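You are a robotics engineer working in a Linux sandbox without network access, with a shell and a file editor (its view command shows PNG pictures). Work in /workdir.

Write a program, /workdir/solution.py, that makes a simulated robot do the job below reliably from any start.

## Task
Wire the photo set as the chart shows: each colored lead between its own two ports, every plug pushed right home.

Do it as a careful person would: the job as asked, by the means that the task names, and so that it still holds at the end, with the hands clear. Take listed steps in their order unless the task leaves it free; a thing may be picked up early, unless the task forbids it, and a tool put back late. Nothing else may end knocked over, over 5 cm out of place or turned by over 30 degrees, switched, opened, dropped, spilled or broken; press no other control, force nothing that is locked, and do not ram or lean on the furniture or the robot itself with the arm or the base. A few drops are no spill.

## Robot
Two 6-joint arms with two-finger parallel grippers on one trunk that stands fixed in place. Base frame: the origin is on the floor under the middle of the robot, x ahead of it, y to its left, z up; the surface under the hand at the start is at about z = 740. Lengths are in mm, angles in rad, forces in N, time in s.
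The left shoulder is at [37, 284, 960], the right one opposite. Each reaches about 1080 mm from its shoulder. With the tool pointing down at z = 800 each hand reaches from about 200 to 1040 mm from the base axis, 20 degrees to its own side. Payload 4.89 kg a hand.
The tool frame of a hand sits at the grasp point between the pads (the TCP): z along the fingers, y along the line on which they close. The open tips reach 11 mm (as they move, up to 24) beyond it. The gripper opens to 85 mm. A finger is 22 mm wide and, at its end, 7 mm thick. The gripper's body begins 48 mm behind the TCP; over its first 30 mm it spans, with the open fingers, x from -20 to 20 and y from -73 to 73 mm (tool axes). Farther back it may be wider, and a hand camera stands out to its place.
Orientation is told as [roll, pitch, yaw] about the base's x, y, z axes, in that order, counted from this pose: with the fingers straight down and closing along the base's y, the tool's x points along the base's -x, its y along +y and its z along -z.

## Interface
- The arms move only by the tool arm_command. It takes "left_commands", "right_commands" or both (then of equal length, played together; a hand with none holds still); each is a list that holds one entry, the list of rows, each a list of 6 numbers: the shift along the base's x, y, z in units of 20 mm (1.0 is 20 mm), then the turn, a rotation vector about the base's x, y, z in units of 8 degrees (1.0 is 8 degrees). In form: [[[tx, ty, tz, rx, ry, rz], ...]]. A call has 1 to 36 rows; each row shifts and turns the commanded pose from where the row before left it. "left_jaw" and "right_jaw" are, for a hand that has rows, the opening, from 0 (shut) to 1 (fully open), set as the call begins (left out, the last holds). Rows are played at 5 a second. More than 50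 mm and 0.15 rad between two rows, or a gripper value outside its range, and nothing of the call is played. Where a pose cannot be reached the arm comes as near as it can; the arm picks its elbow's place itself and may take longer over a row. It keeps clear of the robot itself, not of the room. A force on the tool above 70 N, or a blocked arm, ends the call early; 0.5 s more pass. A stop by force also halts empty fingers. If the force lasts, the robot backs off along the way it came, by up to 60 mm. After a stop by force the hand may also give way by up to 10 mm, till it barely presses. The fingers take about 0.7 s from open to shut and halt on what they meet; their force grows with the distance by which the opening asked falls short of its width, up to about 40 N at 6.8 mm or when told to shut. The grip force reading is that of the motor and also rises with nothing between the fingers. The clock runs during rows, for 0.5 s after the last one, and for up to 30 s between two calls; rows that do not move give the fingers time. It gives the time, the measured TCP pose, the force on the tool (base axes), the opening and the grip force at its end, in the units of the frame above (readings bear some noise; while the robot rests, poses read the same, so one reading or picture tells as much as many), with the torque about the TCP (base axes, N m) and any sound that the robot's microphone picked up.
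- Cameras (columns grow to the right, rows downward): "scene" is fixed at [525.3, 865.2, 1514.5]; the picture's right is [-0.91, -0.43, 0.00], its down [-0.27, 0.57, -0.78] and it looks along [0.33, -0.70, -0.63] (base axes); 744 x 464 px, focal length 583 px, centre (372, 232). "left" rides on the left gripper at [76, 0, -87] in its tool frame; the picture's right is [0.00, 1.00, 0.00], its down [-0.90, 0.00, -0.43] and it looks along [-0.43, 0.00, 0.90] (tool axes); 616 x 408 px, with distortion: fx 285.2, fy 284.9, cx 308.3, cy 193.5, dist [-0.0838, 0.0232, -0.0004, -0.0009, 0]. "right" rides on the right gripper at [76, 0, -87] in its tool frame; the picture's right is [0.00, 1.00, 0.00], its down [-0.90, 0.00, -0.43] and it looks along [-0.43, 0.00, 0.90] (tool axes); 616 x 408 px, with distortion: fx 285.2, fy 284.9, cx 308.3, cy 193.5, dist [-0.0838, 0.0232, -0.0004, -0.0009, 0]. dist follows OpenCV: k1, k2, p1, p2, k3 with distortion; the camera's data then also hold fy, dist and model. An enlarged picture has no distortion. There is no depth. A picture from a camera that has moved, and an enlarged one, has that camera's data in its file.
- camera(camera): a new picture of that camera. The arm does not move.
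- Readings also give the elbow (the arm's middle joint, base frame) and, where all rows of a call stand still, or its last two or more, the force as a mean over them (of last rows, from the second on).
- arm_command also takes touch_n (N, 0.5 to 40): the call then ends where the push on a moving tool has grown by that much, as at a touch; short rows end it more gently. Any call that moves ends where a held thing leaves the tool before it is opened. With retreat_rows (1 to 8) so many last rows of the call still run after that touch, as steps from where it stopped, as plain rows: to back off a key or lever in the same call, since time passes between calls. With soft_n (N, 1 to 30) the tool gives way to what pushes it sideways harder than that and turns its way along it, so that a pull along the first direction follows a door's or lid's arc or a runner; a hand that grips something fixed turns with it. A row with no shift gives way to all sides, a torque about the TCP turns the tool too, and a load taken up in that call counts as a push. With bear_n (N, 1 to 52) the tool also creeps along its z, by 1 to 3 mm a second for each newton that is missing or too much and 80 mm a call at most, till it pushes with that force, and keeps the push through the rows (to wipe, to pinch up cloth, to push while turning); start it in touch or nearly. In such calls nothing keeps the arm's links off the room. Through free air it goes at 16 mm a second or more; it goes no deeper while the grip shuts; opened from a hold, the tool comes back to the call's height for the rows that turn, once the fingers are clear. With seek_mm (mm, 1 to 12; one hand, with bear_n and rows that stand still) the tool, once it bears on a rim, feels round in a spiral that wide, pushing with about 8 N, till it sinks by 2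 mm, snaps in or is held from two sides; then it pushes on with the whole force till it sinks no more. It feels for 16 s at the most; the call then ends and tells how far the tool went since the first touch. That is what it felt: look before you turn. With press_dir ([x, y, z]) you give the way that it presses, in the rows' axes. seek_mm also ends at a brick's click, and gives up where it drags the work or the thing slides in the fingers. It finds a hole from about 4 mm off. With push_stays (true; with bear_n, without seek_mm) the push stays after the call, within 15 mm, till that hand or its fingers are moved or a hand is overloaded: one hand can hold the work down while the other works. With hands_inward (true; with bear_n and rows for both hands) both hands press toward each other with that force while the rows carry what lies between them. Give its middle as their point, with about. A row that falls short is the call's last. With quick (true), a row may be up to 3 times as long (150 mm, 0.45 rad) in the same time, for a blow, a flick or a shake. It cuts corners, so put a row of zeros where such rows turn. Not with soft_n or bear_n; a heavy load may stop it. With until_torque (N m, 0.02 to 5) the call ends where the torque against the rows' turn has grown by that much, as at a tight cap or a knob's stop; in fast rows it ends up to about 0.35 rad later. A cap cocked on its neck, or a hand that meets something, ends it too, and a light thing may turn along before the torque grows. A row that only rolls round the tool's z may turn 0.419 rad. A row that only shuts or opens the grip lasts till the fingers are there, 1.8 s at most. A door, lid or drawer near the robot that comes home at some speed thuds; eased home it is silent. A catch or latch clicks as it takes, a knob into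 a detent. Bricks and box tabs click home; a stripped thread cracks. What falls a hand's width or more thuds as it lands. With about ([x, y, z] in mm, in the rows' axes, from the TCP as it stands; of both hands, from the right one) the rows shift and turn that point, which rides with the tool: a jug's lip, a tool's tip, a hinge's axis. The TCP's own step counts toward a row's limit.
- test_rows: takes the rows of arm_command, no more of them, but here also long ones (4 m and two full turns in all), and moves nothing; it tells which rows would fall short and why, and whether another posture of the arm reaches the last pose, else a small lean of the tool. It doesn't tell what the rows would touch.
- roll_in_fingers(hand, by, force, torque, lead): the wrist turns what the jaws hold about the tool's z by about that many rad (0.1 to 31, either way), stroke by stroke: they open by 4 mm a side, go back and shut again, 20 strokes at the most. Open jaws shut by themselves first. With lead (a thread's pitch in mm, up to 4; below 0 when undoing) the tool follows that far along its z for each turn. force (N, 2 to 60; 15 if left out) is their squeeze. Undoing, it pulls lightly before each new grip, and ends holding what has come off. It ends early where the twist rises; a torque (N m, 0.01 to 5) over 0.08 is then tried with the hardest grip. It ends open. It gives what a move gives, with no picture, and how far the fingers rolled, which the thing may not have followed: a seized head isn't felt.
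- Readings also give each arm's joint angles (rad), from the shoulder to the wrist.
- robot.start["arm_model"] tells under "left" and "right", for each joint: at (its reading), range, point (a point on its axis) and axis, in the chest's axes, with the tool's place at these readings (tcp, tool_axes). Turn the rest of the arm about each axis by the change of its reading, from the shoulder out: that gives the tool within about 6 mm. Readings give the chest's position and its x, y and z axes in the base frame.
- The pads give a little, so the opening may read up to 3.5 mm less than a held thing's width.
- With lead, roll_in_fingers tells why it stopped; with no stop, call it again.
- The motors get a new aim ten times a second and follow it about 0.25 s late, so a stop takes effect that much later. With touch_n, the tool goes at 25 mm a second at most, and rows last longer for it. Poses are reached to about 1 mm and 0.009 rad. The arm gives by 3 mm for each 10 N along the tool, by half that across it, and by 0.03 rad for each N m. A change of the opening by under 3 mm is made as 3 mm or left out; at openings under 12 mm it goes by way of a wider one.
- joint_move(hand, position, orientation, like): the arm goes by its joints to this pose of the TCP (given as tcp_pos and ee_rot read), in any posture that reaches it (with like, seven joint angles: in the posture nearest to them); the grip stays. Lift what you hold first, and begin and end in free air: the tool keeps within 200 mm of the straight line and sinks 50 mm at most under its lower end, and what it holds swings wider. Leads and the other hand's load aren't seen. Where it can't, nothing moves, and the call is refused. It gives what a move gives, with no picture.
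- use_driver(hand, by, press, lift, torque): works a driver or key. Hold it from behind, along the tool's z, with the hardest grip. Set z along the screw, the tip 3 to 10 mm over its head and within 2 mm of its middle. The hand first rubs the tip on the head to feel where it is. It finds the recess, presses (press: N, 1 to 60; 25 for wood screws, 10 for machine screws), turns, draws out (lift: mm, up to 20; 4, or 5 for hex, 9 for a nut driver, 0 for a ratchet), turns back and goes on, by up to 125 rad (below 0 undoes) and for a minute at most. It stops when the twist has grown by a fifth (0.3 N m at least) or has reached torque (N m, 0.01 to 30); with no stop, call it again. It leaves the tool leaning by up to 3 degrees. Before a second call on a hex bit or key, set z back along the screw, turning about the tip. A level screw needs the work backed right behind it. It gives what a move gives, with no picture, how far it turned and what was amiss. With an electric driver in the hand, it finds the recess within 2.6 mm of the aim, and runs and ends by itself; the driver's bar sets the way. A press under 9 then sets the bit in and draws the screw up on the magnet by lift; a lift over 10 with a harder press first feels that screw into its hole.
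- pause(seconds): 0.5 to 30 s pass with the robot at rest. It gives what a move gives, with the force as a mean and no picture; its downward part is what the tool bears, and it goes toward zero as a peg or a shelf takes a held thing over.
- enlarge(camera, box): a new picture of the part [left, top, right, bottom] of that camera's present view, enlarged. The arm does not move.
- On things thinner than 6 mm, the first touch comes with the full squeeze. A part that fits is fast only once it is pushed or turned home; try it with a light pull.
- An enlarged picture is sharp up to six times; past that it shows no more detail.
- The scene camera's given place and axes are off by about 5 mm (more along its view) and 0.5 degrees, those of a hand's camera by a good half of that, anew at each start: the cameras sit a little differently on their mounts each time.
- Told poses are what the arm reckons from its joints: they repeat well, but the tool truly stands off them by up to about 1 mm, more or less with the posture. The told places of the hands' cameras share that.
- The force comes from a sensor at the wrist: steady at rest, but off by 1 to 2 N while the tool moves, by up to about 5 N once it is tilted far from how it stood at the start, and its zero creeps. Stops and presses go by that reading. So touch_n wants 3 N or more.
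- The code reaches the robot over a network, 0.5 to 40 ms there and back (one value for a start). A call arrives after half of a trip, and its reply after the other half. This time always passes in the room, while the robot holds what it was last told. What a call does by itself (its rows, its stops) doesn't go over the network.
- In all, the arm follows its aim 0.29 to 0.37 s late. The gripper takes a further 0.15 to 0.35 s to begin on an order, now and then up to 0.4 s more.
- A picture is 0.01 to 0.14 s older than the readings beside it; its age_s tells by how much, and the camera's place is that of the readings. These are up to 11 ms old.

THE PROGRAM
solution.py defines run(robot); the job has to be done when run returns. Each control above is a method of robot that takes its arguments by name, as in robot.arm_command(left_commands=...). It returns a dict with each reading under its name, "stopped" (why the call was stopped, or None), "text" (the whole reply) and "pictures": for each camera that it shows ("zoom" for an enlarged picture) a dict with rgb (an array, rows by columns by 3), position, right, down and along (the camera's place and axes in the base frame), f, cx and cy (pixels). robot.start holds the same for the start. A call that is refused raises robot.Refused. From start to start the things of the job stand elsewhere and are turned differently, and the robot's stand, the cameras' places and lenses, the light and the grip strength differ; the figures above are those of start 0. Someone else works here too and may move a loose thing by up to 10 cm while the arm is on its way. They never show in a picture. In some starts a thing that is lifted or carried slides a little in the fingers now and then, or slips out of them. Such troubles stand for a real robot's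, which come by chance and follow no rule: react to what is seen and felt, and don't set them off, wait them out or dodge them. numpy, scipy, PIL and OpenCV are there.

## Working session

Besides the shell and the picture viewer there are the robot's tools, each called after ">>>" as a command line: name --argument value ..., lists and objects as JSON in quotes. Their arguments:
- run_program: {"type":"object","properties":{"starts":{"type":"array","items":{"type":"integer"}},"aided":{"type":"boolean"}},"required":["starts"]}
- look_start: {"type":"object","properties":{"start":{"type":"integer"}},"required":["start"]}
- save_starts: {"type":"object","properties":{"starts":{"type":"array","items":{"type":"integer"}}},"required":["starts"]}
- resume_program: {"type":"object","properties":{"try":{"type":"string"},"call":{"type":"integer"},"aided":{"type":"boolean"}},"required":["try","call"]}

Start 0 reads:
time: 0.0
left_tcp_pos: [521.3, 205.7, 1089.3]
left_ee_rot: [0.0, 0.0, 0.0]
left_contact_force: [0.0, 0.0, 0.0]
left_wrist_torque: [0.0, 0.0, 0.0]
left_grip_width: 85.3
left_gripper_force: 0.1
left_joint angles: [0.168, 0.005, 0.0, 1.702, 1.709, 1.571, 0.168]
left_elbow: [60.9, 413.1, 1385.0]
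right_tcp_pos: [665.9, -298.7, 1053.2]
right_ee_rot: [0.0, -0.002, 0.0]
right_contact_force: [0.0, 0.0, 0.0]
right_wrist_torque: [0.0, 0.0, 0.0]
right_grip_width: 85.3
right_gripper_force: 0.1
right_joint angles: [-0.021, 0.281, 0.0, 1.477, 1.759, 1.571, -0.021]
right_elbow: [177.9, -414.8, 1368.0]
chest position: [-0.1, 0.1, 959.9]
chest axes: [[1.0, -0.0004, 0.0], [0.0004, 1.0, 0.0], [0.0, 0.0, 1.0]]
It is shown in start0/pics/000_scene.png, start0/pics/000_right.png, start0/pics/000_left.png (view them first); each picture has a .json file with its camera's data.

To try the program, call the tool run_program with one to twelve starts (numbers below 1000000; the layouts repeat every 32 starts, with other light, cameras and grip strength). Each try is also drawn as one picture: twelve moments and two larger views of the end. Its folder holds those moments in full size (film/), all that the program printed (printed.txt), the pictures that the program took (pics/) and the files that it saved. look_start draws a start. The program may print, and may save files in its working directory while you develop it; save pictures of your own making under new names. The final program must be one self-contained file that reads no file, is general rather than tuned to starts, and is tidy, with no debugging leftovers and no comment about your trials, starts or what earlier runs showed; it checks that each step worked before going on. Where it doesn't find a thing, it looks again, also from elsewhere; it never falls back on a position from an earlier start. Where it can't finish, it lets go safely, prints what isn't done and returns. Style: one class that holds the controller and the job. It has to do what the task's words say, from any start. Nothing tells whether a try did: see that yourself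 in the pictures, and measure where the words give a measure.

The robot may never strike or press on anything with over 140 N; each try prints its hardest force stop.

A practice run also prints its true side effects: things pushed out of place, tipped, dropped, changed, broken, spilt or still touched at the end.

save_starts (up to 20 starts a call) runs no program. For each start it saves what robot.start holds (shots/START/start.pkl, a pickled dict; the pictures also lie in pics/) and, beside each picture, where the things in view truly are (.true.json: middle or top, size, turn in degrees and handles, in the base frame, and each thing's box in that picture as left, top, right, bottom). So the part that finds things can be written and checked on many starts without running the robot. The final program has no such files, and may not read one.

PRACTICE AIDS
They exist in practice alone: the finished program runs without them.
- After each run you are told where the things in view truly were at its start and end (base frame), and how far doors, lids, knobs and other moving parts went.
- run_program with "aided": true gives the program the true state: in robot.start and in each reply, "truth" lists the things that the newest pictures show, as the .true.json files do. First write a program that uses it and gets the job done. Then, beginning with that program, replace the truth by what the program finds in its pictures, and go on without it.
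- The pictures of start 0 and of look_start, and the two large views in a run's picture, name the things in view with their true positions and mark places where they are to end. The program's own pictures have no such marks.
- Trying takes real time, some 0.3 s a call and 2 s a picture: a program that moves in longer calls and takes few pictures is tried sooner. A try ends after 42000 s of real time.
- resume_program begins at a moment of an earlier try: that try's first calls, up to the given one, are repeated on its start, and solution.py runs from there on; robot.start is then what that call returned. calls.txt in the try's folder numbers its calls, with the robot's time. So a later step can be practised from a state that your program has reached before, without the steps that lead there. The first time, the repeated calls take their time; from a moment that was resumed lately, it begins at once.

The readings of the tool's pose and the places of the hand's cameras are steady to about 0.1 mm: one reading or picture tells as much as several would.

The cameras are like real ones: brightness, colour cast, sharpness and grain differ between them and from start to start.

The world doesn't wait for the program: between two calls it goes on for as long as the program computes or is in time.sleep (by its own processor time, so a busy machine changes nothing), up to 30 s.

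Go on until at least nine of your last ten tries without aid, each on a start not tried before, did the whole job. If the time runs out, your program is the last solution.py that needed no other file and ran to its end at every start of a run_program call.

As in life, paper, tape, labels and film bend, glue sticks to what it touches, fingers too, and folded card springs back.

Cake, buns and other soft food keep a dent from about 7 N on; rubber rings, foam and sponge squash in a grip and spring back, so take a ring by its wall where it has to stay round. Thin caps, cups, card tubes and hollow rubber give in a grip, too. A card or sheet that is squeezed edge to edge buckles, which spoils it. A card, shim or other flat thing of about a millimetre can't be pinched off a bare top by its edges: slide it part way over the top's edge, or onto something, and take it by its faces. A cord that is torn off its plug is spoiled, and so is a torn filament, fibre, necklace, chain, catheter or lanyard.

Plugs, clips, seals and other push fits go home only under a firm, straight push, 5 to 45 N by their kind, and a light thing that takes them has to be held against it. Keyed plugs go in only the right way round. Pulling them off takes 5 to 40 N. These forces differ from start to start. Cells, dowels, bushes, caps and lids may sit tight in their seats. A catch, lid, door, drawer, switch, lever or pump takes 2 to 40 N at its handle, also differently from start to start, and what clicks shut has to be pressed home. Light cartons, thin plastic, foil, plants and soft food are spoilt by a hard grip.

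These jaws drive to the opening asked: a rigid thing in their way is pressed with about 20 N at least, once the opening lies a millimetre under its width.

```bash
cd /workdir; ls -laR . | head -50; cat start0/pics/*.json; nproc; free -g; python3 -c "import cv2, scipy, numpy; print(cv2.__version__, scipy.__version__, numpy.__version__)"
```

```text
.:
total 16
drwxr-xr-x  4 agent agent 4096 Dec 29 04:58 .
drwxr-xr-x 22 root  root  4096 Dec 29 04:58 ..
drwxr-xr-x  2 agent agent 4096 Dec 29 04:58 pics
drwxr-xr-x  3 agent agent 4096 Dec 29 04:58 start0

./pics:
total 8
drwxr-xr-x 2 agent agent 4096 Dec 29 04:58 .
drwxr-xr-x 4 agent agent 4096 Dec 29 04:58 ..

./start0:
total 12
drwxr-xr-x 3 agent agent 4096 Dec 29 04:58 .
drwxr-xr-x 4 agent agent 4096 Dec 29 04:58 ..
drwxr-xr-x 2 agent agent 4096 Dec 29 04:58 pics

./start0/pics:
total 1168
drwxr-xr-x 2 agent agent   4096 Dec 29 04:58 .
drwxr-xr-x 3 agent agent   4096 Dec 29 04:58 ..
-rw-r--r-- 1 agent agent    271 Jan  1  1970 000_left.json
-rw-r--r-- 1 agent agent 296190 Jan  1  1970 000_left.png
-rw-r--r-- 1 agent agent    276 Jan  1  1970 000_right.json
-rw-r--r-- 1 agent agent 330691 Jan  1  1970 000_right.png
-rw-r--r-- 1 agent agent    196 Jan  1  1970 000_scene.json
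-rw-r--r-- 1 agent agent 543892 Jan  1  1970 000_scene.png
{"position": [446.7, 204.8, 1176.2], "right": [0.0005, 1.0, -0.001], "down": [0.9031, -0.0, 0.4295], "along": [0.4295, -0.0011, -0.9031], "f": 285.2, "cx": 308.3, "cy": 193.5, "fy": 284.9, "dist": [-0.0838, 0.0232, -0.0004, -0.0009, 0], "model": "radial", "age_s": 0.051}{"position": [589.4, -298.5, 1139.6], "right": [0.0008, 1.0, -0.0014], "down": [0.9027, -0.0001, 0.4302], "along": [0.4302, -0.0016, -0.9027], "f": 285.2, "cx": 308.3, "cy": 193.5, "fy": 284.9, "dist": [-0.0838, 0.0232, -0.0004, -0.0009, 0], "model": "radial", "age_s": 0.052}{"position": [525.3, 865.2, 1514.5], "right": [-0.9051, -0.4253, 0.0], "down": [-0.2669, 0.568, -0.7786], "along": [0.3311, -0.7046, -0.6276], "f": 583.2, "cx": 372.0, "cy": 232.0, "age_s": 0.039}2
               total        used        free      shared  buff/cache   available
Mem:               3           0           3           0           0           3
Swap:              0           0           0
4.12.0 1.16.1 2.3.5
```

View /workdir/start0/pics/000_scene.png

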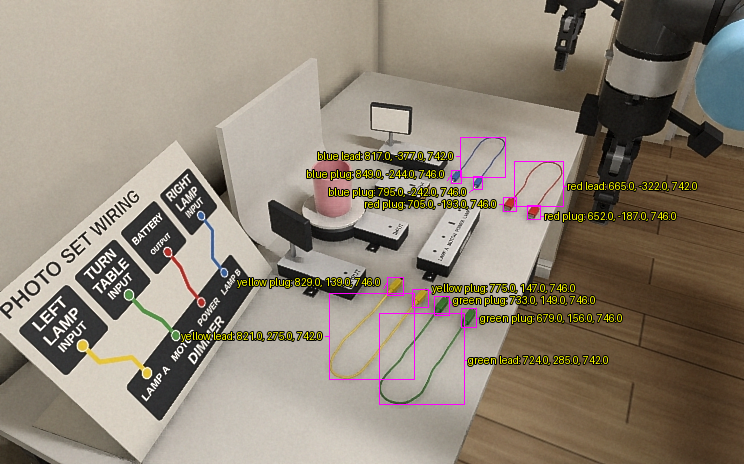

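View /workdir/start0/pics/000_right.png

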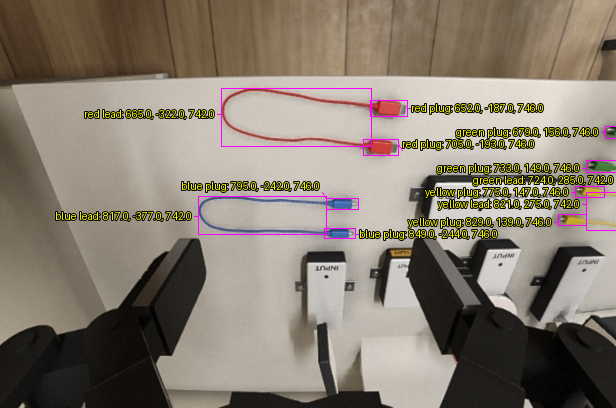

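View /workdir/start0/pics/000_left.png

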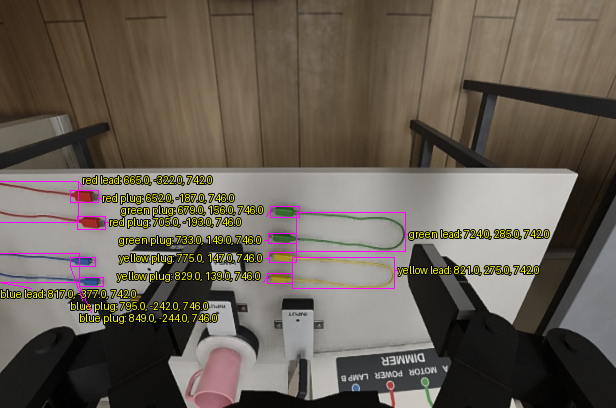

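>>> save_starts --starts '[0,1,2,3,4,5,6,7,8,9,10,11,12,13,14,15]'

```text
shots/0: start.pkl, pics/000_scene.true.json, pics/000_right.true.json, pics/000_left.true.json
shots/1: start.pkl, pics/000_scene.true.json, pics/000_right.true.json, pics/000_left.true.json
shots/2: start.pkl, pics/000_scene.true.json, pics/000_right.true.json, pics/000_left.true.json
shots/3: start.pkl, pics/000_scene.true.json, pics/000_right.true.json, pics/000_left.true.json
shots/4: start.pkl, pics/000_scene.true.json, pics/000_right.true.json, pics/000_left.true.json
shots/5: start.pkl, pics/000_scene.true.json, pics/000_right.true.json, pics/000_left.true.json
shots/6: start.pkl, pics/000_scene.true.json, pics/000_right.true.json, pics/000_left.true.json
shots/7: start.pkl, pics/000_scene.true.json, pics/000_right.true.json, pics/000_left.true.json
shots/8: start.pkl, pics/000_scene.true.json, pics/000_right.true.json, pics/000_left.true.json
shots/9: start.pkl, pics/000_scene.true.json, pics/000_right.true.json, pics/000_left.true.json
shots/10: start.pkl, pics/000_scene.true.json, pics/000_right.true.json, pics/000_left.true.json
shots/11: start.pkl, pics/000_scene.true.json, pics/000_right.true.json, pics/000_left.true.json
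shots/12: start.pkl, pics/000_scene.true.json, pics/000_right.true.json, pics/000_left.true.json
shots/13: start.pkl, pics/000_scene.true.json, pics/000_right.true.json, pics/000_left.true.json
shots/14: start.pkl, pics/000_scene.true.json, pics/000_right.true.json, pics/000_left.true.json
shots/15: start.pkl, pics/000_scene.true.json, pics/000_right.true.json, pics/000_left.true.json
```

>>> look_start --start 1

```text
time: 0.0
left_tcp_pos: [683.2, 254.5, 1045.0]
left_ee_rot: [0.0, 0.0, 0.0]
left_contact_force: [0.0, 0.0, 0.0]
left_wrist_torque: [0.0, 0.0, 0.0]
left_grip_width: 85.3
left_gripper_force: 0.0
left_joint angles: [0.051, 0.349, 0.0, 1.408, 1.758, 1.571, 0.051]
left_elbow: [205.0, 406.0, 1358.9]
right_tcp_pos: [530.7, -180.4, 1027.5]
right_ee_rot: [0.0, 0.0, -0.002]
right_contact_force: [0.0, 0.0, 0.0]
right_wrist_torque: [0.0, 0.0, 0.0]
right_grip_width: 85.3
right_gripper_force: 0.1
right_joint angles: [0.215, 0.086, 0.0, 1.782, 1.866, 1.571, 0.216]
right_elbow: [94.0, -406.2, 1383.0]
chest position: [0.0, -0.0, 959.9]
chest axes: [[1.0, -0.0004, 0.0], [0.0004, 1.0, 0.0], [0.0, 0.0, 1.0]]
pictures: runs/002_start1/pics/000_scene.png, runs/002_start1/pics/000_right.png, runs/002_start1/pics/000_left.png
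```

```bash
cd /workdir; ls -R shots/0; cat shots/0/pics/000_scene.true.json; echo; python3 -c "
import pickle
d=pickle.load(open('shots/0/start.pkl','rb'))
for k,v in d.items():
    if k=='pictures':
        for c,p in v.items(): print(c,{a:(b if a!='rgb' else b.shape) for a,b in p.items()})
    else: print(k,v)
"
```

```text
shots/0:
pics
start.pkl

shots/0/pics:
000_left.json
000_left.png
000_left.true.json
000_right.json
000_right.png
000_right.true.json
000_scene.json
000_scene.png
000_scene.true.json
{"time_s": 0.0, "things": [{"name": "yellow lead", "centre": [821.0, 275.0, 742.0], "corners": [[833.0, 167.0, 746.0], [849.0, 360.0, 742.0], [814.0, 363.0, 742.0], [779.0, 175.0, 746.0]], "top_z": 746.0, "box": [329, 293, 414, 379]}, {"name": "yellow plug", "centre": [775.0, 147.0, 746.0], "size": [13.0, 13.0, 40.0], "yaw": 172.0, "tilt": 90, "foot_top_z": [740.0, 753.0], "box": [412, 289, 428, 307]}, {"name": "yellow plug", "centre": [829.0, 139.0, 746.0], "size": [13.0, 13.0, 40.0], "yaw": 172.0, "tilt": 90, "foot_top_z": [740.0, 753.0], "box": [387, 277, 403, 295]}, {"name": "green lead", "centre": [724.0, 285.0, 742.0], "corners": [[737.0, 177.0, 746.0], [758.0, 364.0, 742.0], [714.0, 368.0, 742.0], [683.0, 184.0, 746.0]], "top_z": 746.0, "box": [379, 313, 464, 404]}, {"name": "green plug", "centre": [679.0, 156.0, 746.0], "size": [13.0, 13.0, 40.0], "yaw": 172.0, "tilt": 90, "foot_top_z": [740.0, 753.0], "box": [461, 308, 476, 327]}, {"name": "green plug", "centre": [733.0, 149.0, 746.0], "size": [13.0, 13.0, 40.0], "yaw": 172.0, "tilt": 90, "foot_top_z": [740.0, 753.0], "box": [434, 296, 449, 315]}, {"name": "red lead", "centre": [665.0, -322.0, 742.0], "corners": [[671.0, -410.0, 742.0], [702.0, -220.0, 746.0], [649.0, -214.0, 746.0], [637.0, -404.0, 742.0]],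 "top_z": 746.0, "box": [514, 161, 563, 206]}, {"name": "red plug", "centre": [652.0, -187.0, 746.0], "size": [18.0, 13.0, 39.0], "yaw": -6.0, "tilt": 90, "foot_top_z": [740.0, 753.0], "box": [527, 205, 540, 219]}, {"name": "red plug", "centre": [705.0, -193.0, 746.0], "size": [18.0, 13.0, 39.0], "yaw": -6.0, "tilt": 90, "foot_top_z": [740.0, 753.0], "box": [503, 197, 516, 211]}, {"name": "blue lead", "centre": [817.0, -377.0, 742.0], "corners": [[834.0, -462.0, 742.0], [848.0, -272.0, 746.0], [794.0, -270.0, 746.0], [794.0, -463.0, 742.0]], "top_z": 746.0, "box": [460, 137, 505, 177]}, {"name": "blue plug", "centre": [795.0, -242.0, 746.0], "size": [13.0, 13.0, 40.0], "yaw": -2.0, "tilt": 90, "foot_top_z": [740.0, 753.0], "box": [473, 176, 482, 189]}, {"name": "blue plug", "centre": [849.0, -244.0, 746.0], "size": [13.0, 13.0, 40.0], "yaw": -2.0, "tilt": 90, "foot_top_z": [740.0, 753.0], "box": [451, 170, 461, 183]}]}
stopped None
text time: 0.0
left_tcp_pos: [521.3, 205.7, 1089.3]
left_ee_rot: [0.0, 0.0, 0.0]
left_contact_force: [0.0, 0.0, 0.0]
left_wrist_torque: [0.0, 0.0, 0.0]
left_grip_width: 85.3
left_gripper_force: 0.1
left_joint angles: [0.168, 0.005, 0.0, 1.702, 1.709, 1.571, 0.168]
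left_elbow: [60.9, 413.1, 1385.0]
right_tcp_pos: [665.9, -298.7, 1053.2]
right_ee_rot: [0.0, -0.002, 0.0]
right_contact_force: [0.0, 0.0, 0.0]
right_wrist_torque: [0.0, 0.0, 0.0]
right_grip_width: 85.3
right_gripper_force: 0.1
right_joint angles: [-0.021, 0.281, 0.0, 1.477, 1.759, 1.571, -0.021]
right_elbow: [177.9, -414.8, 1368.0]
chest position: [-0.1, 0.1, 959.9]
chest axes: [[1.0, -0.0004, 0.0], [0.0004, 1.0, 0.0], [0.0, 0.0, 1.0]]
time 0.0
left_tcp_pos [521.3, 205.7, 1089.3]
left_ee_rot [0.0, 0.0, 0.0]
left_contact_force [0.0, 0.0, 0.0]
left_wrist_torque [0.0, 0.0, 0.0]
left_grip_width 85.3
left_gripper_force 0.1
left_joint angles [0.168, 0.005, 0.0, 1.702, 1.709, 1.571, 0.168]
left_elbow [60.9, 413.1, 1385.0]
right_tcp_pos [665.9, -298.7, 1053.2]
right_ee_rot [0.0, -0.002, 0.0]
right_contact_force [0.0, 0.0, 0.0]
right_wrist_torque [0.0, 0.0, 0.0]
right_grip_width 85.3
right_gripper_force 0.1
right_joint angles [-0.021, 0.281, 0.0, 1.477, 1.759, 1.571, -0.021]
right_elbow [177.9, -414.8, 1368.0]
chest position [-0.1, 0.1, 959.9]
chest axes [[1.0, -0.0004, 0.0], [0.0004, 1.0, 0.0], [0.0, 0.0, 1.0]]
scene {'position': array([ 525.3,  865.2, 1514.5]), 'right': array([-0.9051, -0.4253,  0.    ]), 'down': array([-0.2669,  0.568 , -0.7786]), 'along': array([ 0.3311, -0.7046, -0.6276]), 'f': 583.2, 'cx': 372.0, 'cy': 232.0, 'age_s': 0.039, 'rgb': (464, 744, 3)}
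right {'position': array([ 589.4, -298.5, 1139.6]), 'right': array([ 8.0e-04,  1.0e+00, -1.4e-03]), 'down': array([ 9.027e-01, -1.000e-04,  4.302e-01]), 'along': array([ 0.4302, -0.0016, -0.9027]), 'f': 285.2, 'cx': 308.3, 'cy': 193.5, 'fy': 284.9, 'dist': array([-0.0838,  0.0232, -0.0004, -0.0009,  0.    ]), 'model': 'radial', 'age_s': 0.052, 'rgb': (408, 616, 3)}
left {'position': array([ 446.7,  204.8, 1176.2]), 'right': array([ 5.e-04,  1.e+00, -1.e-03]), 'down': array([ 0.9031, -0.    ,  0.4295]), 'along': array([ 0.4295, -0.0011, -0.9031]), 'f': 285.2, 'cx': 308.3, 'cy': 193.5, 'fy': 284.9, 'dist': array([-0.0838,  0.0232, -0.0004, -0.0009,  0.    ]), 'model': 'radial', 'age_s': 0.051, 'rgb': (408, 616, 3)}
arm_model {'left': {'at': [0.1679, 0.00559, 0.0, 1.70239, 1.7085, 1.57062, 0.1679], 'range': [[-2.96706, 2.96706], [-1.65806, 1.95477], [0.0, 0.0], [0.03491, 2.86234], [-1.15192, 4.76475], [-2.96706, 2.96706], [-3.05433, 3.05433]], 'point': [[60.0, 420.0, 0.0], [36.9, 283.9, 0.0], [36.9, 283.9, 0.0], [61.1, 412.7, 425.0], [444.0, 347.8, 371.4], [422.8, 222.6, 371.4], [521.4, 205.8, 271.4]], 'axis': [[0.0, 0.0, -1.0], [0.1672, 0.9859, 0.0], [0.0, 0.0, 0.0], [0.1672, 0.9859, 0.0], [-0.1672, -0.9859, 0.0], [0.9859, -0.1672, 0.0005], [-0.0005, 0.0003, 1.0]], 'slides': [False, False, False, False, False, False, False], 'tcp': [521.5, 205.8, 129.4], 'tool_axes': [[-1.0, 0.0001, -0.0005], [0.0001, 1.0, -0.0003], [0.0005, -0.0003, -1.0]]}, 'right': {'at': [-0.02025, 0.2817, 0.0, 1.4762, 1.75912, 1.57132, -0.02042], 'range': [[-2.96706, 2.96706], [-1.65806, 1.95477], [0.0, 0.0], [0.03491, 2.86234], [-1.15192, 4.76475], [-2.96706, 2.96706], [-3.05433, 3.05433]], 'point': [[60.0, -420.0, 0.0], [62.8, -282.0, 0.0], [62.8, -282.0, 0.0], [178.3, -415.4, 408.2], [563.4, -423.2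, 335.3], [565.9, -296.2, 335.3], [666.0, -298.3, 235.4]], 'axis': [[0.0, 0.0, 1.0], [0.0203, 0.9998, 0.0], [0.0, 0.0, 0.0], [0.0203, 0.9998, 0.0], [-0.0203, -0.9998, 0.0], [-0.9998, 0.0203, -0.001], [0.001, -0.0005, -1.0]], 'slides': [False, False, False, False, False, False, False], 'tcp': [666.2, -298.4, 93.3], 'tool_axes': [[-1.0, -0.0002, -0.001], [-0.0002, 1.0, -0.0005], [0.001, -0.0005, -1.0]]}}
```

>>> save_starts --starts '[16,17,18,19,20,21,22,23,24,25,26,27,28,29,30,31]'

```text
shots/16: start.pkl, pics/000_scene.true.json, pics/000_right.true.json, pics/000_left.true.json
shots/17: start.pkl, pics/000_scene.true.json, pics/000_right.true.json, pics/000_left.true.json
shots/18: start.pkl, pics/000_scene.true.json, pics/000_right.true.json, pics/000_left.true.json
shots/19: start.pkl, pics/000_scene.true.json, pics/000_right.true.json, pics/000_left.true.json
shots/20: start.pkl, pics/000_scene.true.json, pics/000_right.true.json, pics/000_left.true.json
shots/21: start.pkl, pics/000_scene.true.json, pics/000_right.true.json, pics/000_left.true.json
shots/22: start.pkl, pics/000_scene.true.json, pics/000_right.true.json, pics/000_left.true.json
shots/23: start.pkl, pics/000_scene.true.json, pics/000_right.true.json, pics/000_left.true.json
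shots/24: start.pkl, pics/000_scene.true.json, pics/000_right.true.json, pics/000_left.true.json
shots/25: start.pkl, pics/000_scene.true.json, pics/000_right.true.json, pics/000_left.true.json
shots/26: start.pkl, pics/000_scene.true.json, pics/000_right.true.json, pics/000_left.true.json
shots/27: start.pkl, pics/000_scene.true.json, pics/000_right.true.json, pics/000_left.true.json
shots/28: start.pkl, pics/000_scene.true.json, pics/000_right.true.json, pics/000_left.true.json
shots/29: start.pkl, pics/000_scene.true.json, pics/000_right.true.json, pics/000_left.true.json
shots/30: start.pkl, pics/000_scene.true.json, pics/000_right.true.json, pics/000_left.true.json
shots/31: start.pkl, pics/000_scene.true.json, pics/000_right.true.json, pics/000_left.true.json
```

View /workdir/runs/002_start1/pics/000_scene.png

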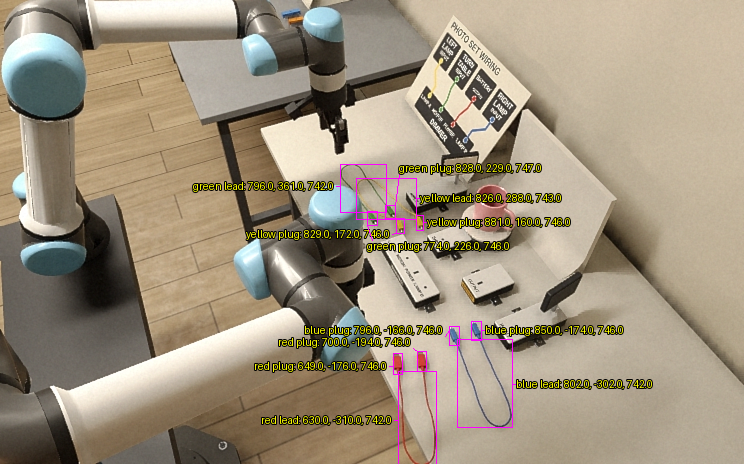

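```bash
cd /workdir; mkdir -p tmp; cat > tmp/mont.py <<'E'
import pickle,cv2,numpy as np
for g in range(4):
    ims=[]
    for s in range(g*8,g*8+8):
        d=pickle.load(open(f'shots/{s}/start.pkl','rb'))
        im=d['pictures']['scene']['rgb'][:,:,::-1].copy()
        cv2.putText(im,str(s),(5,25),0,0.9,(0,0,255),2)
        ims.append(im)
        print(s,d['pictures']['scene']['position'],d['left_tcp_pos'],d['right_tcp_pos'],d['chest position'], im.shape)
    cv2.imwrite(f'tmp/m{g}.png',np.vstack([np.hstack(ims[i:i+2]) for i in range(0,8,2)]))
E
python3 tmp/mont.py
```

```text
0 [ 525.3  865.2 1514.5] [521.3, 205.7, 1089.3] [665.9, -298.7, 1053.2] [-0.1, 0.1, 959.9] (464, 744, 3)
1 [ 348.1 -702.2 1911. ] [683.2, 254.5, 1045.0] [530.7, -180.4, 1027.5] [0.0, -0.0, 959.9] (464, 744, 3)
2 [ 598.5 1038.4 1500.6] [608.4, 389.3, 1045.7] [539.5, -152.5, 1034.6] [0.1, -0.1, 959.9] (464, 744, 3)
3 [ 683.4  960.1 1501.4] [557.3, 287.3, 1058.7] [584.1, -161.5, 1080.2] [-0.0, -0.2, 960.0] (464, 744, 3)
4 [ 467.9 1269.1 1698.4] [678.4, 242.1, 1029.8] [572.7, -213.3, 995.2] [0.1, 0.1, 960.1] (464, 744, 3)
5 [ 580.9  826.9 1522.1] [529.3, 184.7, 988.4] [509.8, -233.3, 1078.1] [0.0, 0.0, 960.1] (464, 744, 3)
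6 [ 710.8  985.4 1538.9] [667.4, 252.6, 1043.1] [529.3, -184.6, 1058.9] [0.1, -0.0, 959.9] (464, 744, 3)
7 [ 218.7 -678.6 1202.8] [667.0, 325.0, 1032.7] [650.0, -176.5, 1033.6] [0.1, 0.1, 960.0] (464, 744, 3)
8 [ 608.2  746.8 1612.7] [511.1, 229.5, 1015.1] [699.1, -251.9, 1001.3] [0.1, 0.1, 959.9] (464, 744, 3)
9 [ 522.7 -610.2 1551.7] [563.7, 301.1, 1012.8] [529.3, -183.9, 1058.1] [0.1, 0.1, 960.0] (464, 744, 3)
10 [ 624.8  633.1 1732.3] [612.8, 289.9, 993.8] [508.5, -235.7, 1061.5] [-0.1, -0.0, 959.9] (464, 744, 3)
11 [ 527.4  606.  1695.8] [589.6, 220.6, 990.3] [713.8, -361.5, 1017.2] [0.1, 0.0, 960.1] (464, 744, 3)
12 [ 559.6  949.7 1525.8] [512.3, 229.3, 1027.5] [632.5, -201.3, 1025.3] [0.0, -0.1, 960.1] (464, 744, 3)
13 [ 698.8  963.3 1577.4] [673.7, 312.4, 1072.9] [520.9, -206.1, 1047.3] [-0.1, -0.0, 960.0] (464, 744, 3)
14 [ 594.1 -727.5 1966.1] [670.6, 399.3, 1022.7] [648.2, -309.2, 1028.9] [-0.0, -0.1, 959.8] (464, 744, 3)
15 [ 137.5  701.3 1442.7] [712.0, 290.5, 992.9] [656.6, -278.8, 1023.2] [-0.1, 0.1, 960.0] (464, 744, 3)
16 [ 474.2 -500.5 1635.8] [641.0, 298.8, 1049.4] [529.9, -180.9, 1071.5] [0.2, 0.1, 960.0] (464, 744, 3)
17 [ 747.8  977.7 1516.6] [517.2, 215.2, 1036.8] [511.1, -229.6, 1080.6] [0.1, 0.1, 959.9] (464, 744, 3)
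18 [ 617.7  965.9 1484.3] [561.9, 301.7, 1045.9] [540.1, -148.0, 1030.3] [0.0, -0.0, 960.0] (464, 744, 3)
19 [ 159.2  683.4 1477.4] [684.4, 359.5, 1069.3] [676.0, -280.3, 1057.9] [0.0, 0.2, 960.1] (464, 744, 3)
20 [ 446.2 1201.4 1688.9] [594.2, 219.7, 1047.7] [576.4, -272.4, 1082.8] [-0.0, -0.0, 960.2] (464, 744, 3)
21 [ 163.4  771.1 1398.2] [653.4, 365.5, 1041.4] [611.5, -302.3, 1080.4] [0.1, 0.0, 960.1] (464, 744, 3)
22 [ 510.6 -677.9 1928.5] [638.8, 323.9, 1020.5] [599.6, -175.2, 1010.8] [0.0, 0.0, 960.0] (464, 744, 3)
23 [ 504.3  721.1 1714.8] [507.7, 238.0, 1051.5] [670.3, -370.6, 1065.8] [0.1, 0.1, 960.1] (464, 744, 3)
24 [ 629.9  951.7 1627.8] [601.5, 326.5, 1081.9] [554.6, -80.6, 1003.3] [-0.1, 0.0, 960.1] (464, 744, 3)
25 [ 201.  1630.  1836.8] [689.1, 302.7, 997.9] [611.4, -199.4, 1053.2] [-0.0, 0.3, 959.8] (464, 744, 3)
26 [ 633.4  651.8 1687.1] [526.0, 194.0, 1090.3] [595.7, -379.7, 1082.0] [0.0, 0.0, 960.0] (464, 744, 3)
27 [ 115.9  676.1 1462. ] [611.7, 356.7, 1054.2] [639.7, -284.5, 1049.6] [-0.1, 0.2, 960.0] (464, 744, 3)
28 [ 433.7  270.3 2260.8] [551.9, 247.2, 1003.7] [528.2, -189.5, 1093.4] [-0.1, 0.0, 960.1] (464, 744, 3)
29 [ 637.8 1022.4 1459.4] [618.6, 259.5, 1017.2] [525.2, -194.1, 1096.5] [-0.2, -0.1, 960.0] (464, 744, 3)
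30 [ 385.  1288.2 1623.9] [587.4, 306.9, 998.3] [558.4, -251.9, 994.8] [-0.2, -0.0, 960.1] (464, 744, 3)
31 [ 639.  -515.6 1572.3] [638.5, 468.9, 1010.9] [537.3, -160.6, 1083.1] [0.0, -0.0, 959.8] (464, 744, 3)
```

View /workdir/tmp/m0.png

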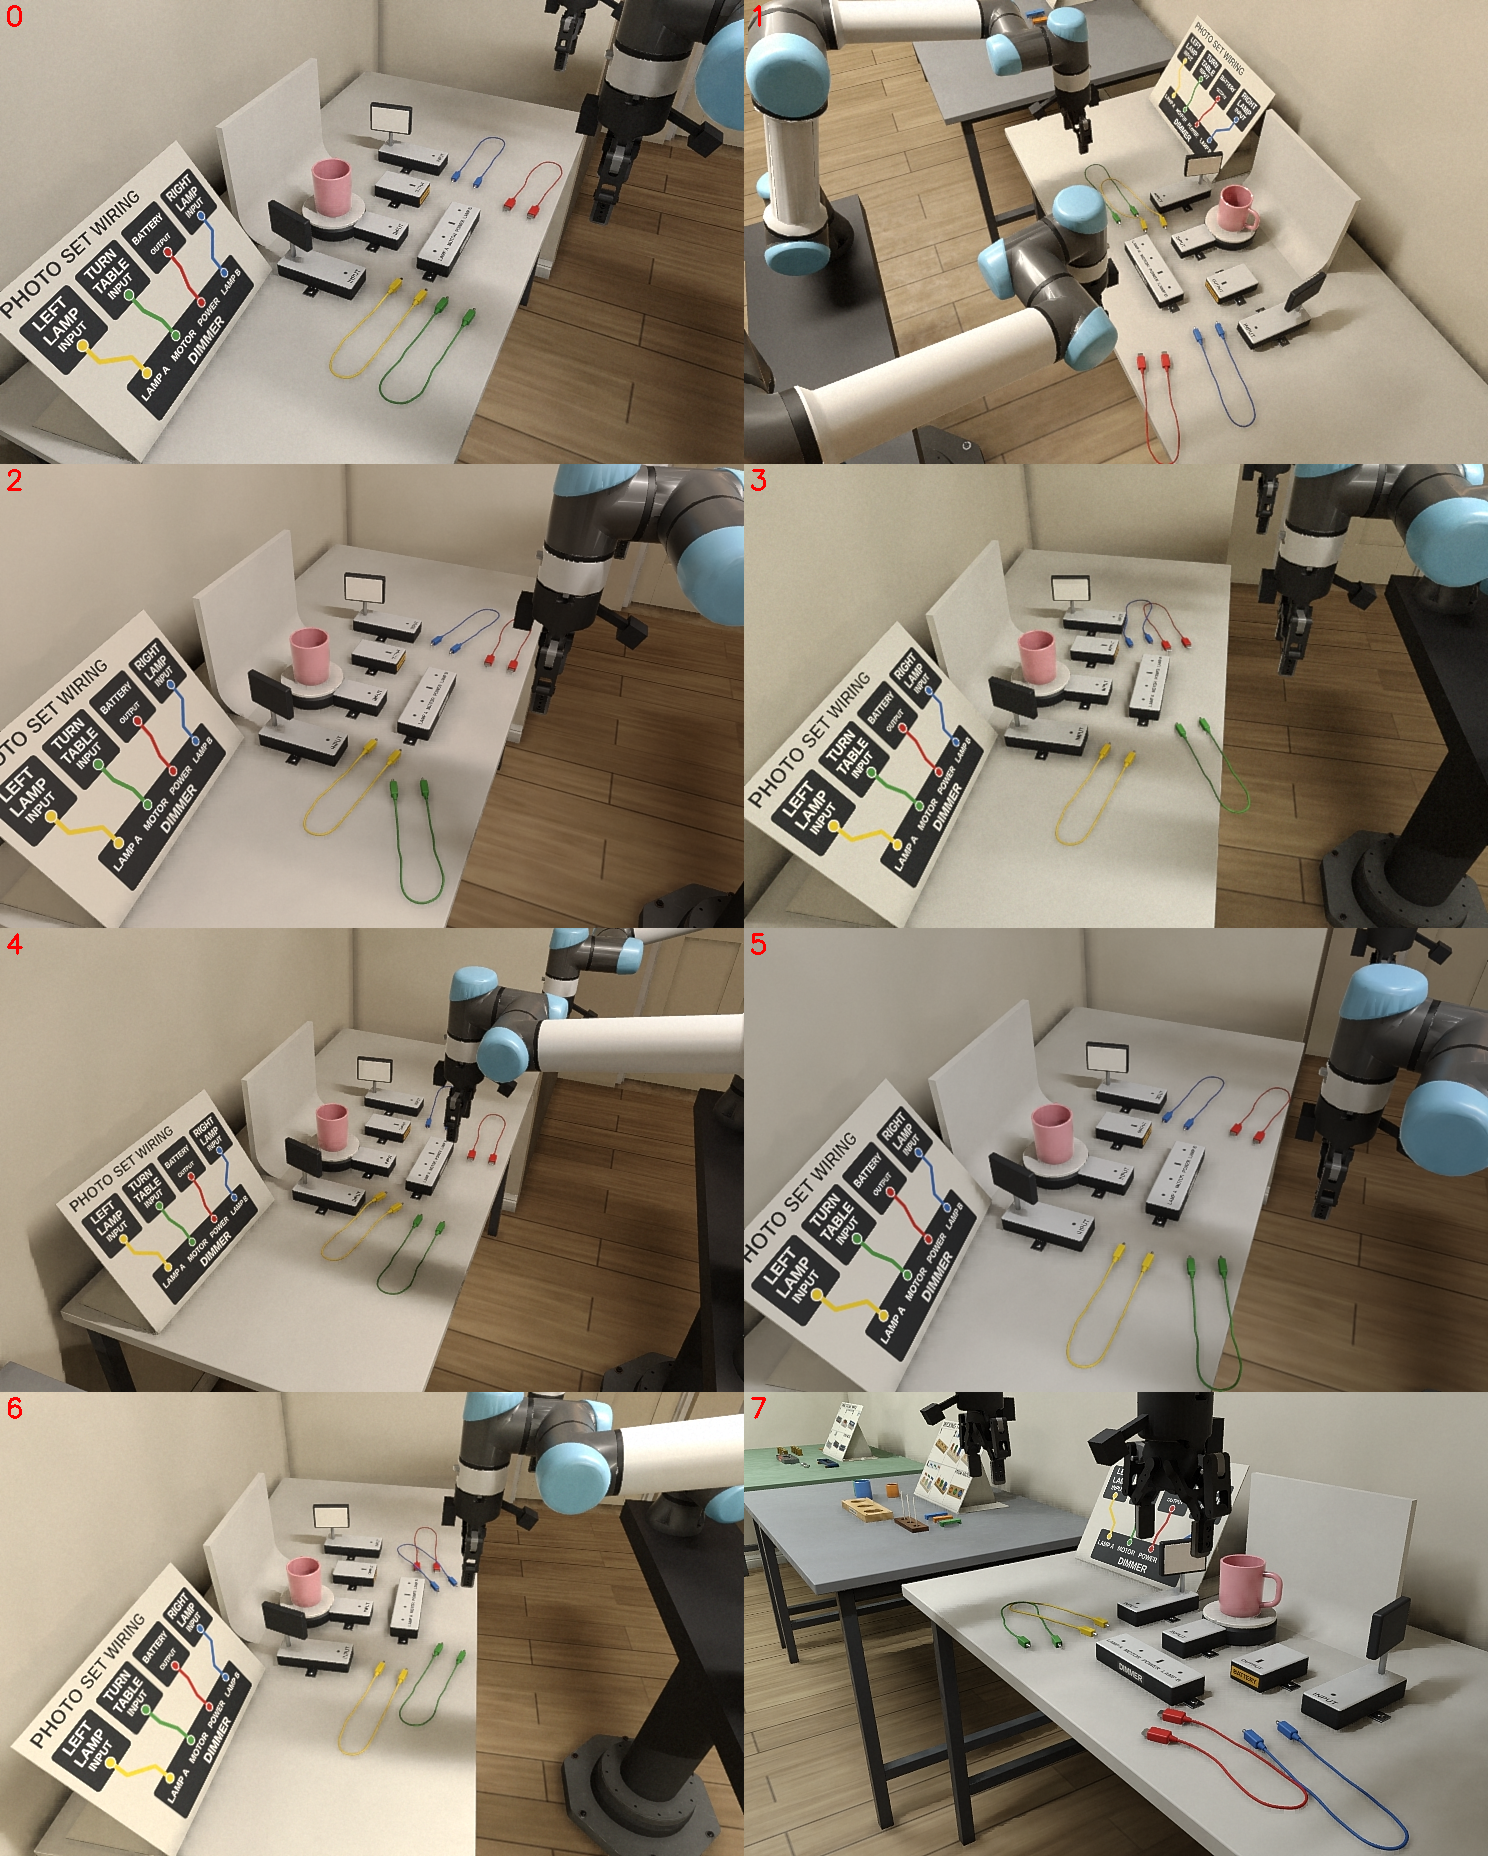

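```bash
cd /workdir; cat > tmp/mont2.py <<'E'
import pickle,cv2,numpy as np,json
ims=[]
for s in range(32):
    d=pickle.load(open(f'shots/{s}/start.pkl','rb'))
    p=d['pictures']['scene']
    # top view on z=750
    xs=np.arange(1250,500,-2.5); ys=np.arange(520,-520,-2.8)
    X,Y=np.meshgrid(xs,ys,indexing='ij')
    P=np.stack([X,Y,np.full_like(X,750)],-1)-p['position']
    u=p['cx']+p['f']*(P@p['right'])/(P@p['along']); v=p['cy']+p['f']*(P@p['down'])/(P@p['along'])
    im=cv2.remap(p['rgb'][:,:,::-1].copy(),u.astype('f'),v.astype('f'),cv2.INTER_LINEAR)
    cv2.putText(im,str(s),(5,25),0,0.9,(0,0,255),2)
    ims.append(im)
    T={}
    for c in ['scene','left','right']:
        for t in json.load(open(f'shots/{s}/pics/000_{c}.true.json'))['things']:
            if 'plug' in t['name']: T[(t['name'],tuple(t['centre']))]=t
    print(s,' | '.join(f"{k[0][0]} {k[1][0]:.0f},{k[1][1]:.0f},{k[1][2]:.0f} {t.get('yaw')} {t.get('tilt')}" for k,t in T.items()))
for g in range(2):
    cv2.imwrite(f'tmp/t{g}.png',np.vstack([np.hstack(ims[g*16+i:g*16+i+4]) for i in range(0,16,4)]))
E
python3 tmp/mont2.py
```

```text
0 y 775,147,746 172.0 90 | y 829,139,746 172.0 90 | g 679,156,746 172.0 90 | g 733,149,746 172.0 90 | r 652,-187,746 -6.0 90 | r 705,-193,746 -6.0 90 | b 795,-242,746 -2.0 90 | b 849,-244,746 -2.0 90
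1 y 829,172,746 168.0 90 | y 881,160,746 171.0 90 | g 774,226,746 -177.0 90 | g 828,229,747 -178.0 90 | r 649,-176,746 -20.0 90 | r 700,-194,746 -20.0 90 | b 796,-166,746 -9.0 90 | b 850,-174,746 -9.0 90
2 y 843,294,746 169.0 90 | y 896,283,746 169.0 90 | g 770,347,746 -155.0 90 | g 819,370,746 -155.0 90 | r 696,-75,746 -2.0 90 | r 750,-77,746 -2.0 90 | b 838,-95,746 -18.0 90 | b 889,-112,746 -18.0 90
3 y 791,248,746 166.0 90 | y 843,236,746 166.0 90 | g 655,124,746 -152.0 90 | g 703,149,746 -152.0 90 | r 715,-170,746 25.0 90 | r 764,-147,746 25.0 90 | b 811,-170,746 29.0 90 | b 858,-144,746 29.0 90
4 y 809,199,746 154.0 90 | y 858,176,746 154.0 90 | g 697,227,746 175.0 90 | g 751,222,746 175.0 90 | r 646,-61,746 3.0 90 | r 699,-58,746 3.0 90 | b 793,-167,746 7.0 90 | b 846,-160,746 7.0 90
5 y 771,188,746 177.0 90 | y 825,186,746 177.0 90 | g 649,154,746 -160.0 90 | g 700,173,746 -160.0 90 | r 655,-221,746 -11.0 90 | r 708,-232,746 -11.0 90 | b 812,-214,746 -10.0 90 | b 866,-223,746 -10.0 90
6 y 768,249,746 165.0 90 | y 820,235,746 165.0 90 | g 646,171,746 162.0 90 | g 697,154,746 162.0 90 | r 723,-159,746 6.0 90 | r 776,-154,746 6.0 90 | b 674,-101,746 32.0 90 | b 720,-72,746 32.0 90
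7 y 798,221,746 -169.0 90 | y 842,242,746 -176.0 90 | g 680,248,746 177.0 90 | g 727,216,746 165.0 90 | r 680,-121,746 29.0 90 | r 727,-95,746 29.0 90 | b 777,-200,746 -12.0 90 | b 830,-211,746 -12.0 90
8 y 790,164,746 -175.0 90 | y 844,168,746 -175.0 90 | g 659,104,746 165.0 90 | g 711,89,746 165.0 90 | r 670,-262,746 16.0 90 | r 718,-261,746 18.0 90 | b 782,-228,746 -5.0 90 | b 827,-248,746 -8.0 90
9 y 800,269,746 167.0 90 | y 852,256,746 167.0 90 | g 699,184,746 -171.0 90 | g 753,192,746 -171.0 90 | r 658,-86,746 -11.0 90 | r 711,-96,746 -11.0 90 | b 778,-145,746 -6.0 90 | b 832,-151,746 -6.0 90
10 y 799,201,746 -167.0 90 | y 852,213,746 -167.0 90 | g 689,144,746 176.0 90 | g 743,140,746 176.0 90 | r 670,-191,746 7.0 90 | r 721,-171,746 2.0 90 | b 781,-238,747 -35.0 89 | b 830,-264,746 -28.0 90
11 y 797,102,746 -166.0 90 | y 850,116,746 -166.0 90 | g 653,97,746 -157.0 90 | g 703,119,746 -157.0 90 | r 667,-236,746 25.0 90 | r 716,-213,746 25.0 90 | b 805,-258,746 13.0 90 | b 858,-246,746 13.0 90
12 y 802,278,746 153.0 90 | y 850,254,746 153.0 90 | g 670,226,746 -172.0 90 | g 724,233,746 -172.0 90 | r 711,-165,746 15.0 90 | r 763,-151,746 15.0 90 | b 768,-91,747 3.0 90 | b 822,-88,746 3.0 90
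13 y 794,242,747 -158.0 89 | y 844,262,747 -158.0 90 | g 701,249,746 156.0 90 | g 748,217,746 151.0 90 | r 697,-86,746 -35.0 90 | r 742,-117,746 -35.0 90 | b 794,-150,746 -14.0 90 | b 846,-163,746 -14.0 90
14 y 802,205,746 163.0 90 | y 853,189,746 163.0 90 | g 649,193,746 -162.0 90 | g 701,210,746 -162.0 90 | r 657,-169,746 -19.0 90 | r 708,-187,746 -19.0 90 | b 810,-186,746 -1.0 90 | b 864,-187,746 -1.0 90
15 y 809,204,746 -167.0 90 | y 861,218,746 -166.0 90 | g 698,270,746 158.0 90 | g 747,251,747 161.0 89 | r 653,-105,746 -24.0 90 | r 702,-126,746 -24.0 90 | b 770,-194,746 -3.0 90 | b 824,-197,746 -3.0 90
16 y 778,200,746 154.0 90 | y 826,177,746 154.0 90 | g 675,171,746 161.0 90 | g 725,153,746 161.0 90 | r 648,-38,746 -13.0 90 | r 700,-50,746 -13.0 90 | b 813,-126,746 18.0 90 | b 865,-109,746 18.0 90
17 y 787,238,746 -167.0 90 | y 839,250,746 -167.0 90 | g 649,180,746 -155.0 90 | g 698,203,746 -155.0 90 | r 667,-77,746 25.0 90 | r 715,-53,746 25.0 90 | b 776,-160,746 -23.0 90 | b 826,-180,746 -23.0 90
18 y 775,222,746 -149.0 90 | y 822,249,746 -149.0 90 | g 668,136,746 -155.0 90 | g 717,159,746 -155.0 90 | r 676,-136,746 -18.0 90 | r 728,-152,746 -18.0 90 | b 786,-192,746 18.0 90 | b 838,-176,746 18.0 90
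19 y 790,203,746 -175.0 90 | y 844,209,746 -175.0 90 | g 707,272,746 -179.0 90 | g 761,274,746 -179.0 90 | r 759,-146,746 11.0 90 | r 813,-140,746 9.0 90 | b 814,-200,749 4.0 90 | b 862,-213,746 -22.0 90
20 y 772,262,747 178.0 89 | y 826,261,747 179.0 90 | g 706,200,746 153.0 90 | g 754,175,746 152.0 90 | r 667,-91,746 -19.0 90 | r 718,-109,746 -19.0 90 | b 802,-144,746 -1.0 90 | b 856,-145,746 -1.0 90
21 y 777,229,746 172.0 90 | y 830,221,746 172.0 90 | g 666,86,746 -172.0 90 | g 719,93,746 -172.0 90 | r 697,-127,746 -20.0 90 | r 748,-145,746 -20.0 90 | b 804,-130,746 17.0 90 | b 855,-114,746 17.0 90
22 y 672,144,746 -179.0 90 | y 726,145,746 -179.0 90 | g 733,284,746 159.0 90 | g 784,265,746 159.0 90 | r 670,-17,746 0.0 90 | r 724,-17,746 0.0 90 | b 769,-136,746 12.0 90 | b 822,-125,746 12.0 90
23 y 789,208,746 -179.0 90 | y 843,210,746 -179.0 90 | g 721,147,746 -179.0 90 | g 775,147,746 -179.0 90 | r 663,-211,746 2.0 90 | r 717,-209,746 2.0 90 | b 800,-230,746 -21.0 90 | b 850,-249,746 -21.0 90
24 y 801,317,746 -169.0 90 | y 850,356,746 -173.0 90 | g 661,367,746 150.0 90 | g 697,338,746 161.0 90 | r 659,-74,746 -13.0 90 | r 712,-87,746 -13.0 90 | b 784,-90,746 -12.0 90 | b 837,-101,746 -12.0 90
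25 y 776,312,746 171.0 90 | y 829,305,746 172.0 90 | g 655,220,746 154.0 90 | g 703,196,746 154.0 90 | r 770,-164,746 10.0 90 | r 823,-156,746 10.0 90 | b 667,-39,746 36.0 90 | b 710,-7,746 36.0 90
26 y 795,121,746 158.0 90 | y 845,101,746 158.0 90 | g 643,137,746 164.0 90 | g 695,121,746 164.0 90 | r 678,-223,746 0.0 90 | r 732,-223,746 0.0 90 | b 797,-293,746 4.0 90 | b 851,-289,746 4.0 90
27 y 778,253,746 175.0 90 | y 832,249,746 175.0 90 | g 653,198,746 179.0 90 | g 707,197,746 179.0 90 | r 662,-114,746 13.0 90 | r 715,-102,746 13.0 90 | b 786,-165,746 26.0 90 | b 834,-142,746 26.0 90
28 y 774,225,746 -162.0 90 | y 826,241,746 -162.0 90 | g 653,155,746 -164.0 90 | g 705,170,746 -164.0 90 | r 658,-207,746 21.0 90 | r 708,-190,747 11.0 90 | b 818,-129,746 -27.0 90 | b 867,-153,746 -25.0 90
29 y 797,207,747 -142.0 90 | y 840,240,747 -142.0 89 | g 685,186,746 156.0 90 | g 734,163,746 155.0 90 | r 664,-205,746 33.0 90 | r 710,-176,746 33.0 90 | b 800,-147,746 32.0 90 | b 846,-118,746 32.0 90
30 y 661,91,746 162.0 90 | y 712,74,746 162.0 90 | g 690,202,746 169.0 90 | g 743,191,746 169.0 90 | r 662,-61,746 3.0 90 | r 716,-58,746 3.0 90 | b 791,-202,746 20.0 90 | b 842,-183,746 20.0 90
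31 y 802,362,746 177.0 90 | y 856,359,746 177.0 90 | g 666,261,746 -165.0 90 | g 718,275,746 -165.0 90 | r 683,-48,746 -37.0 90 | r 727,-80,746 -37.0 90 | b 811,-53,746 -33.0 90 | b 856,-83,746 -33.0 90
```

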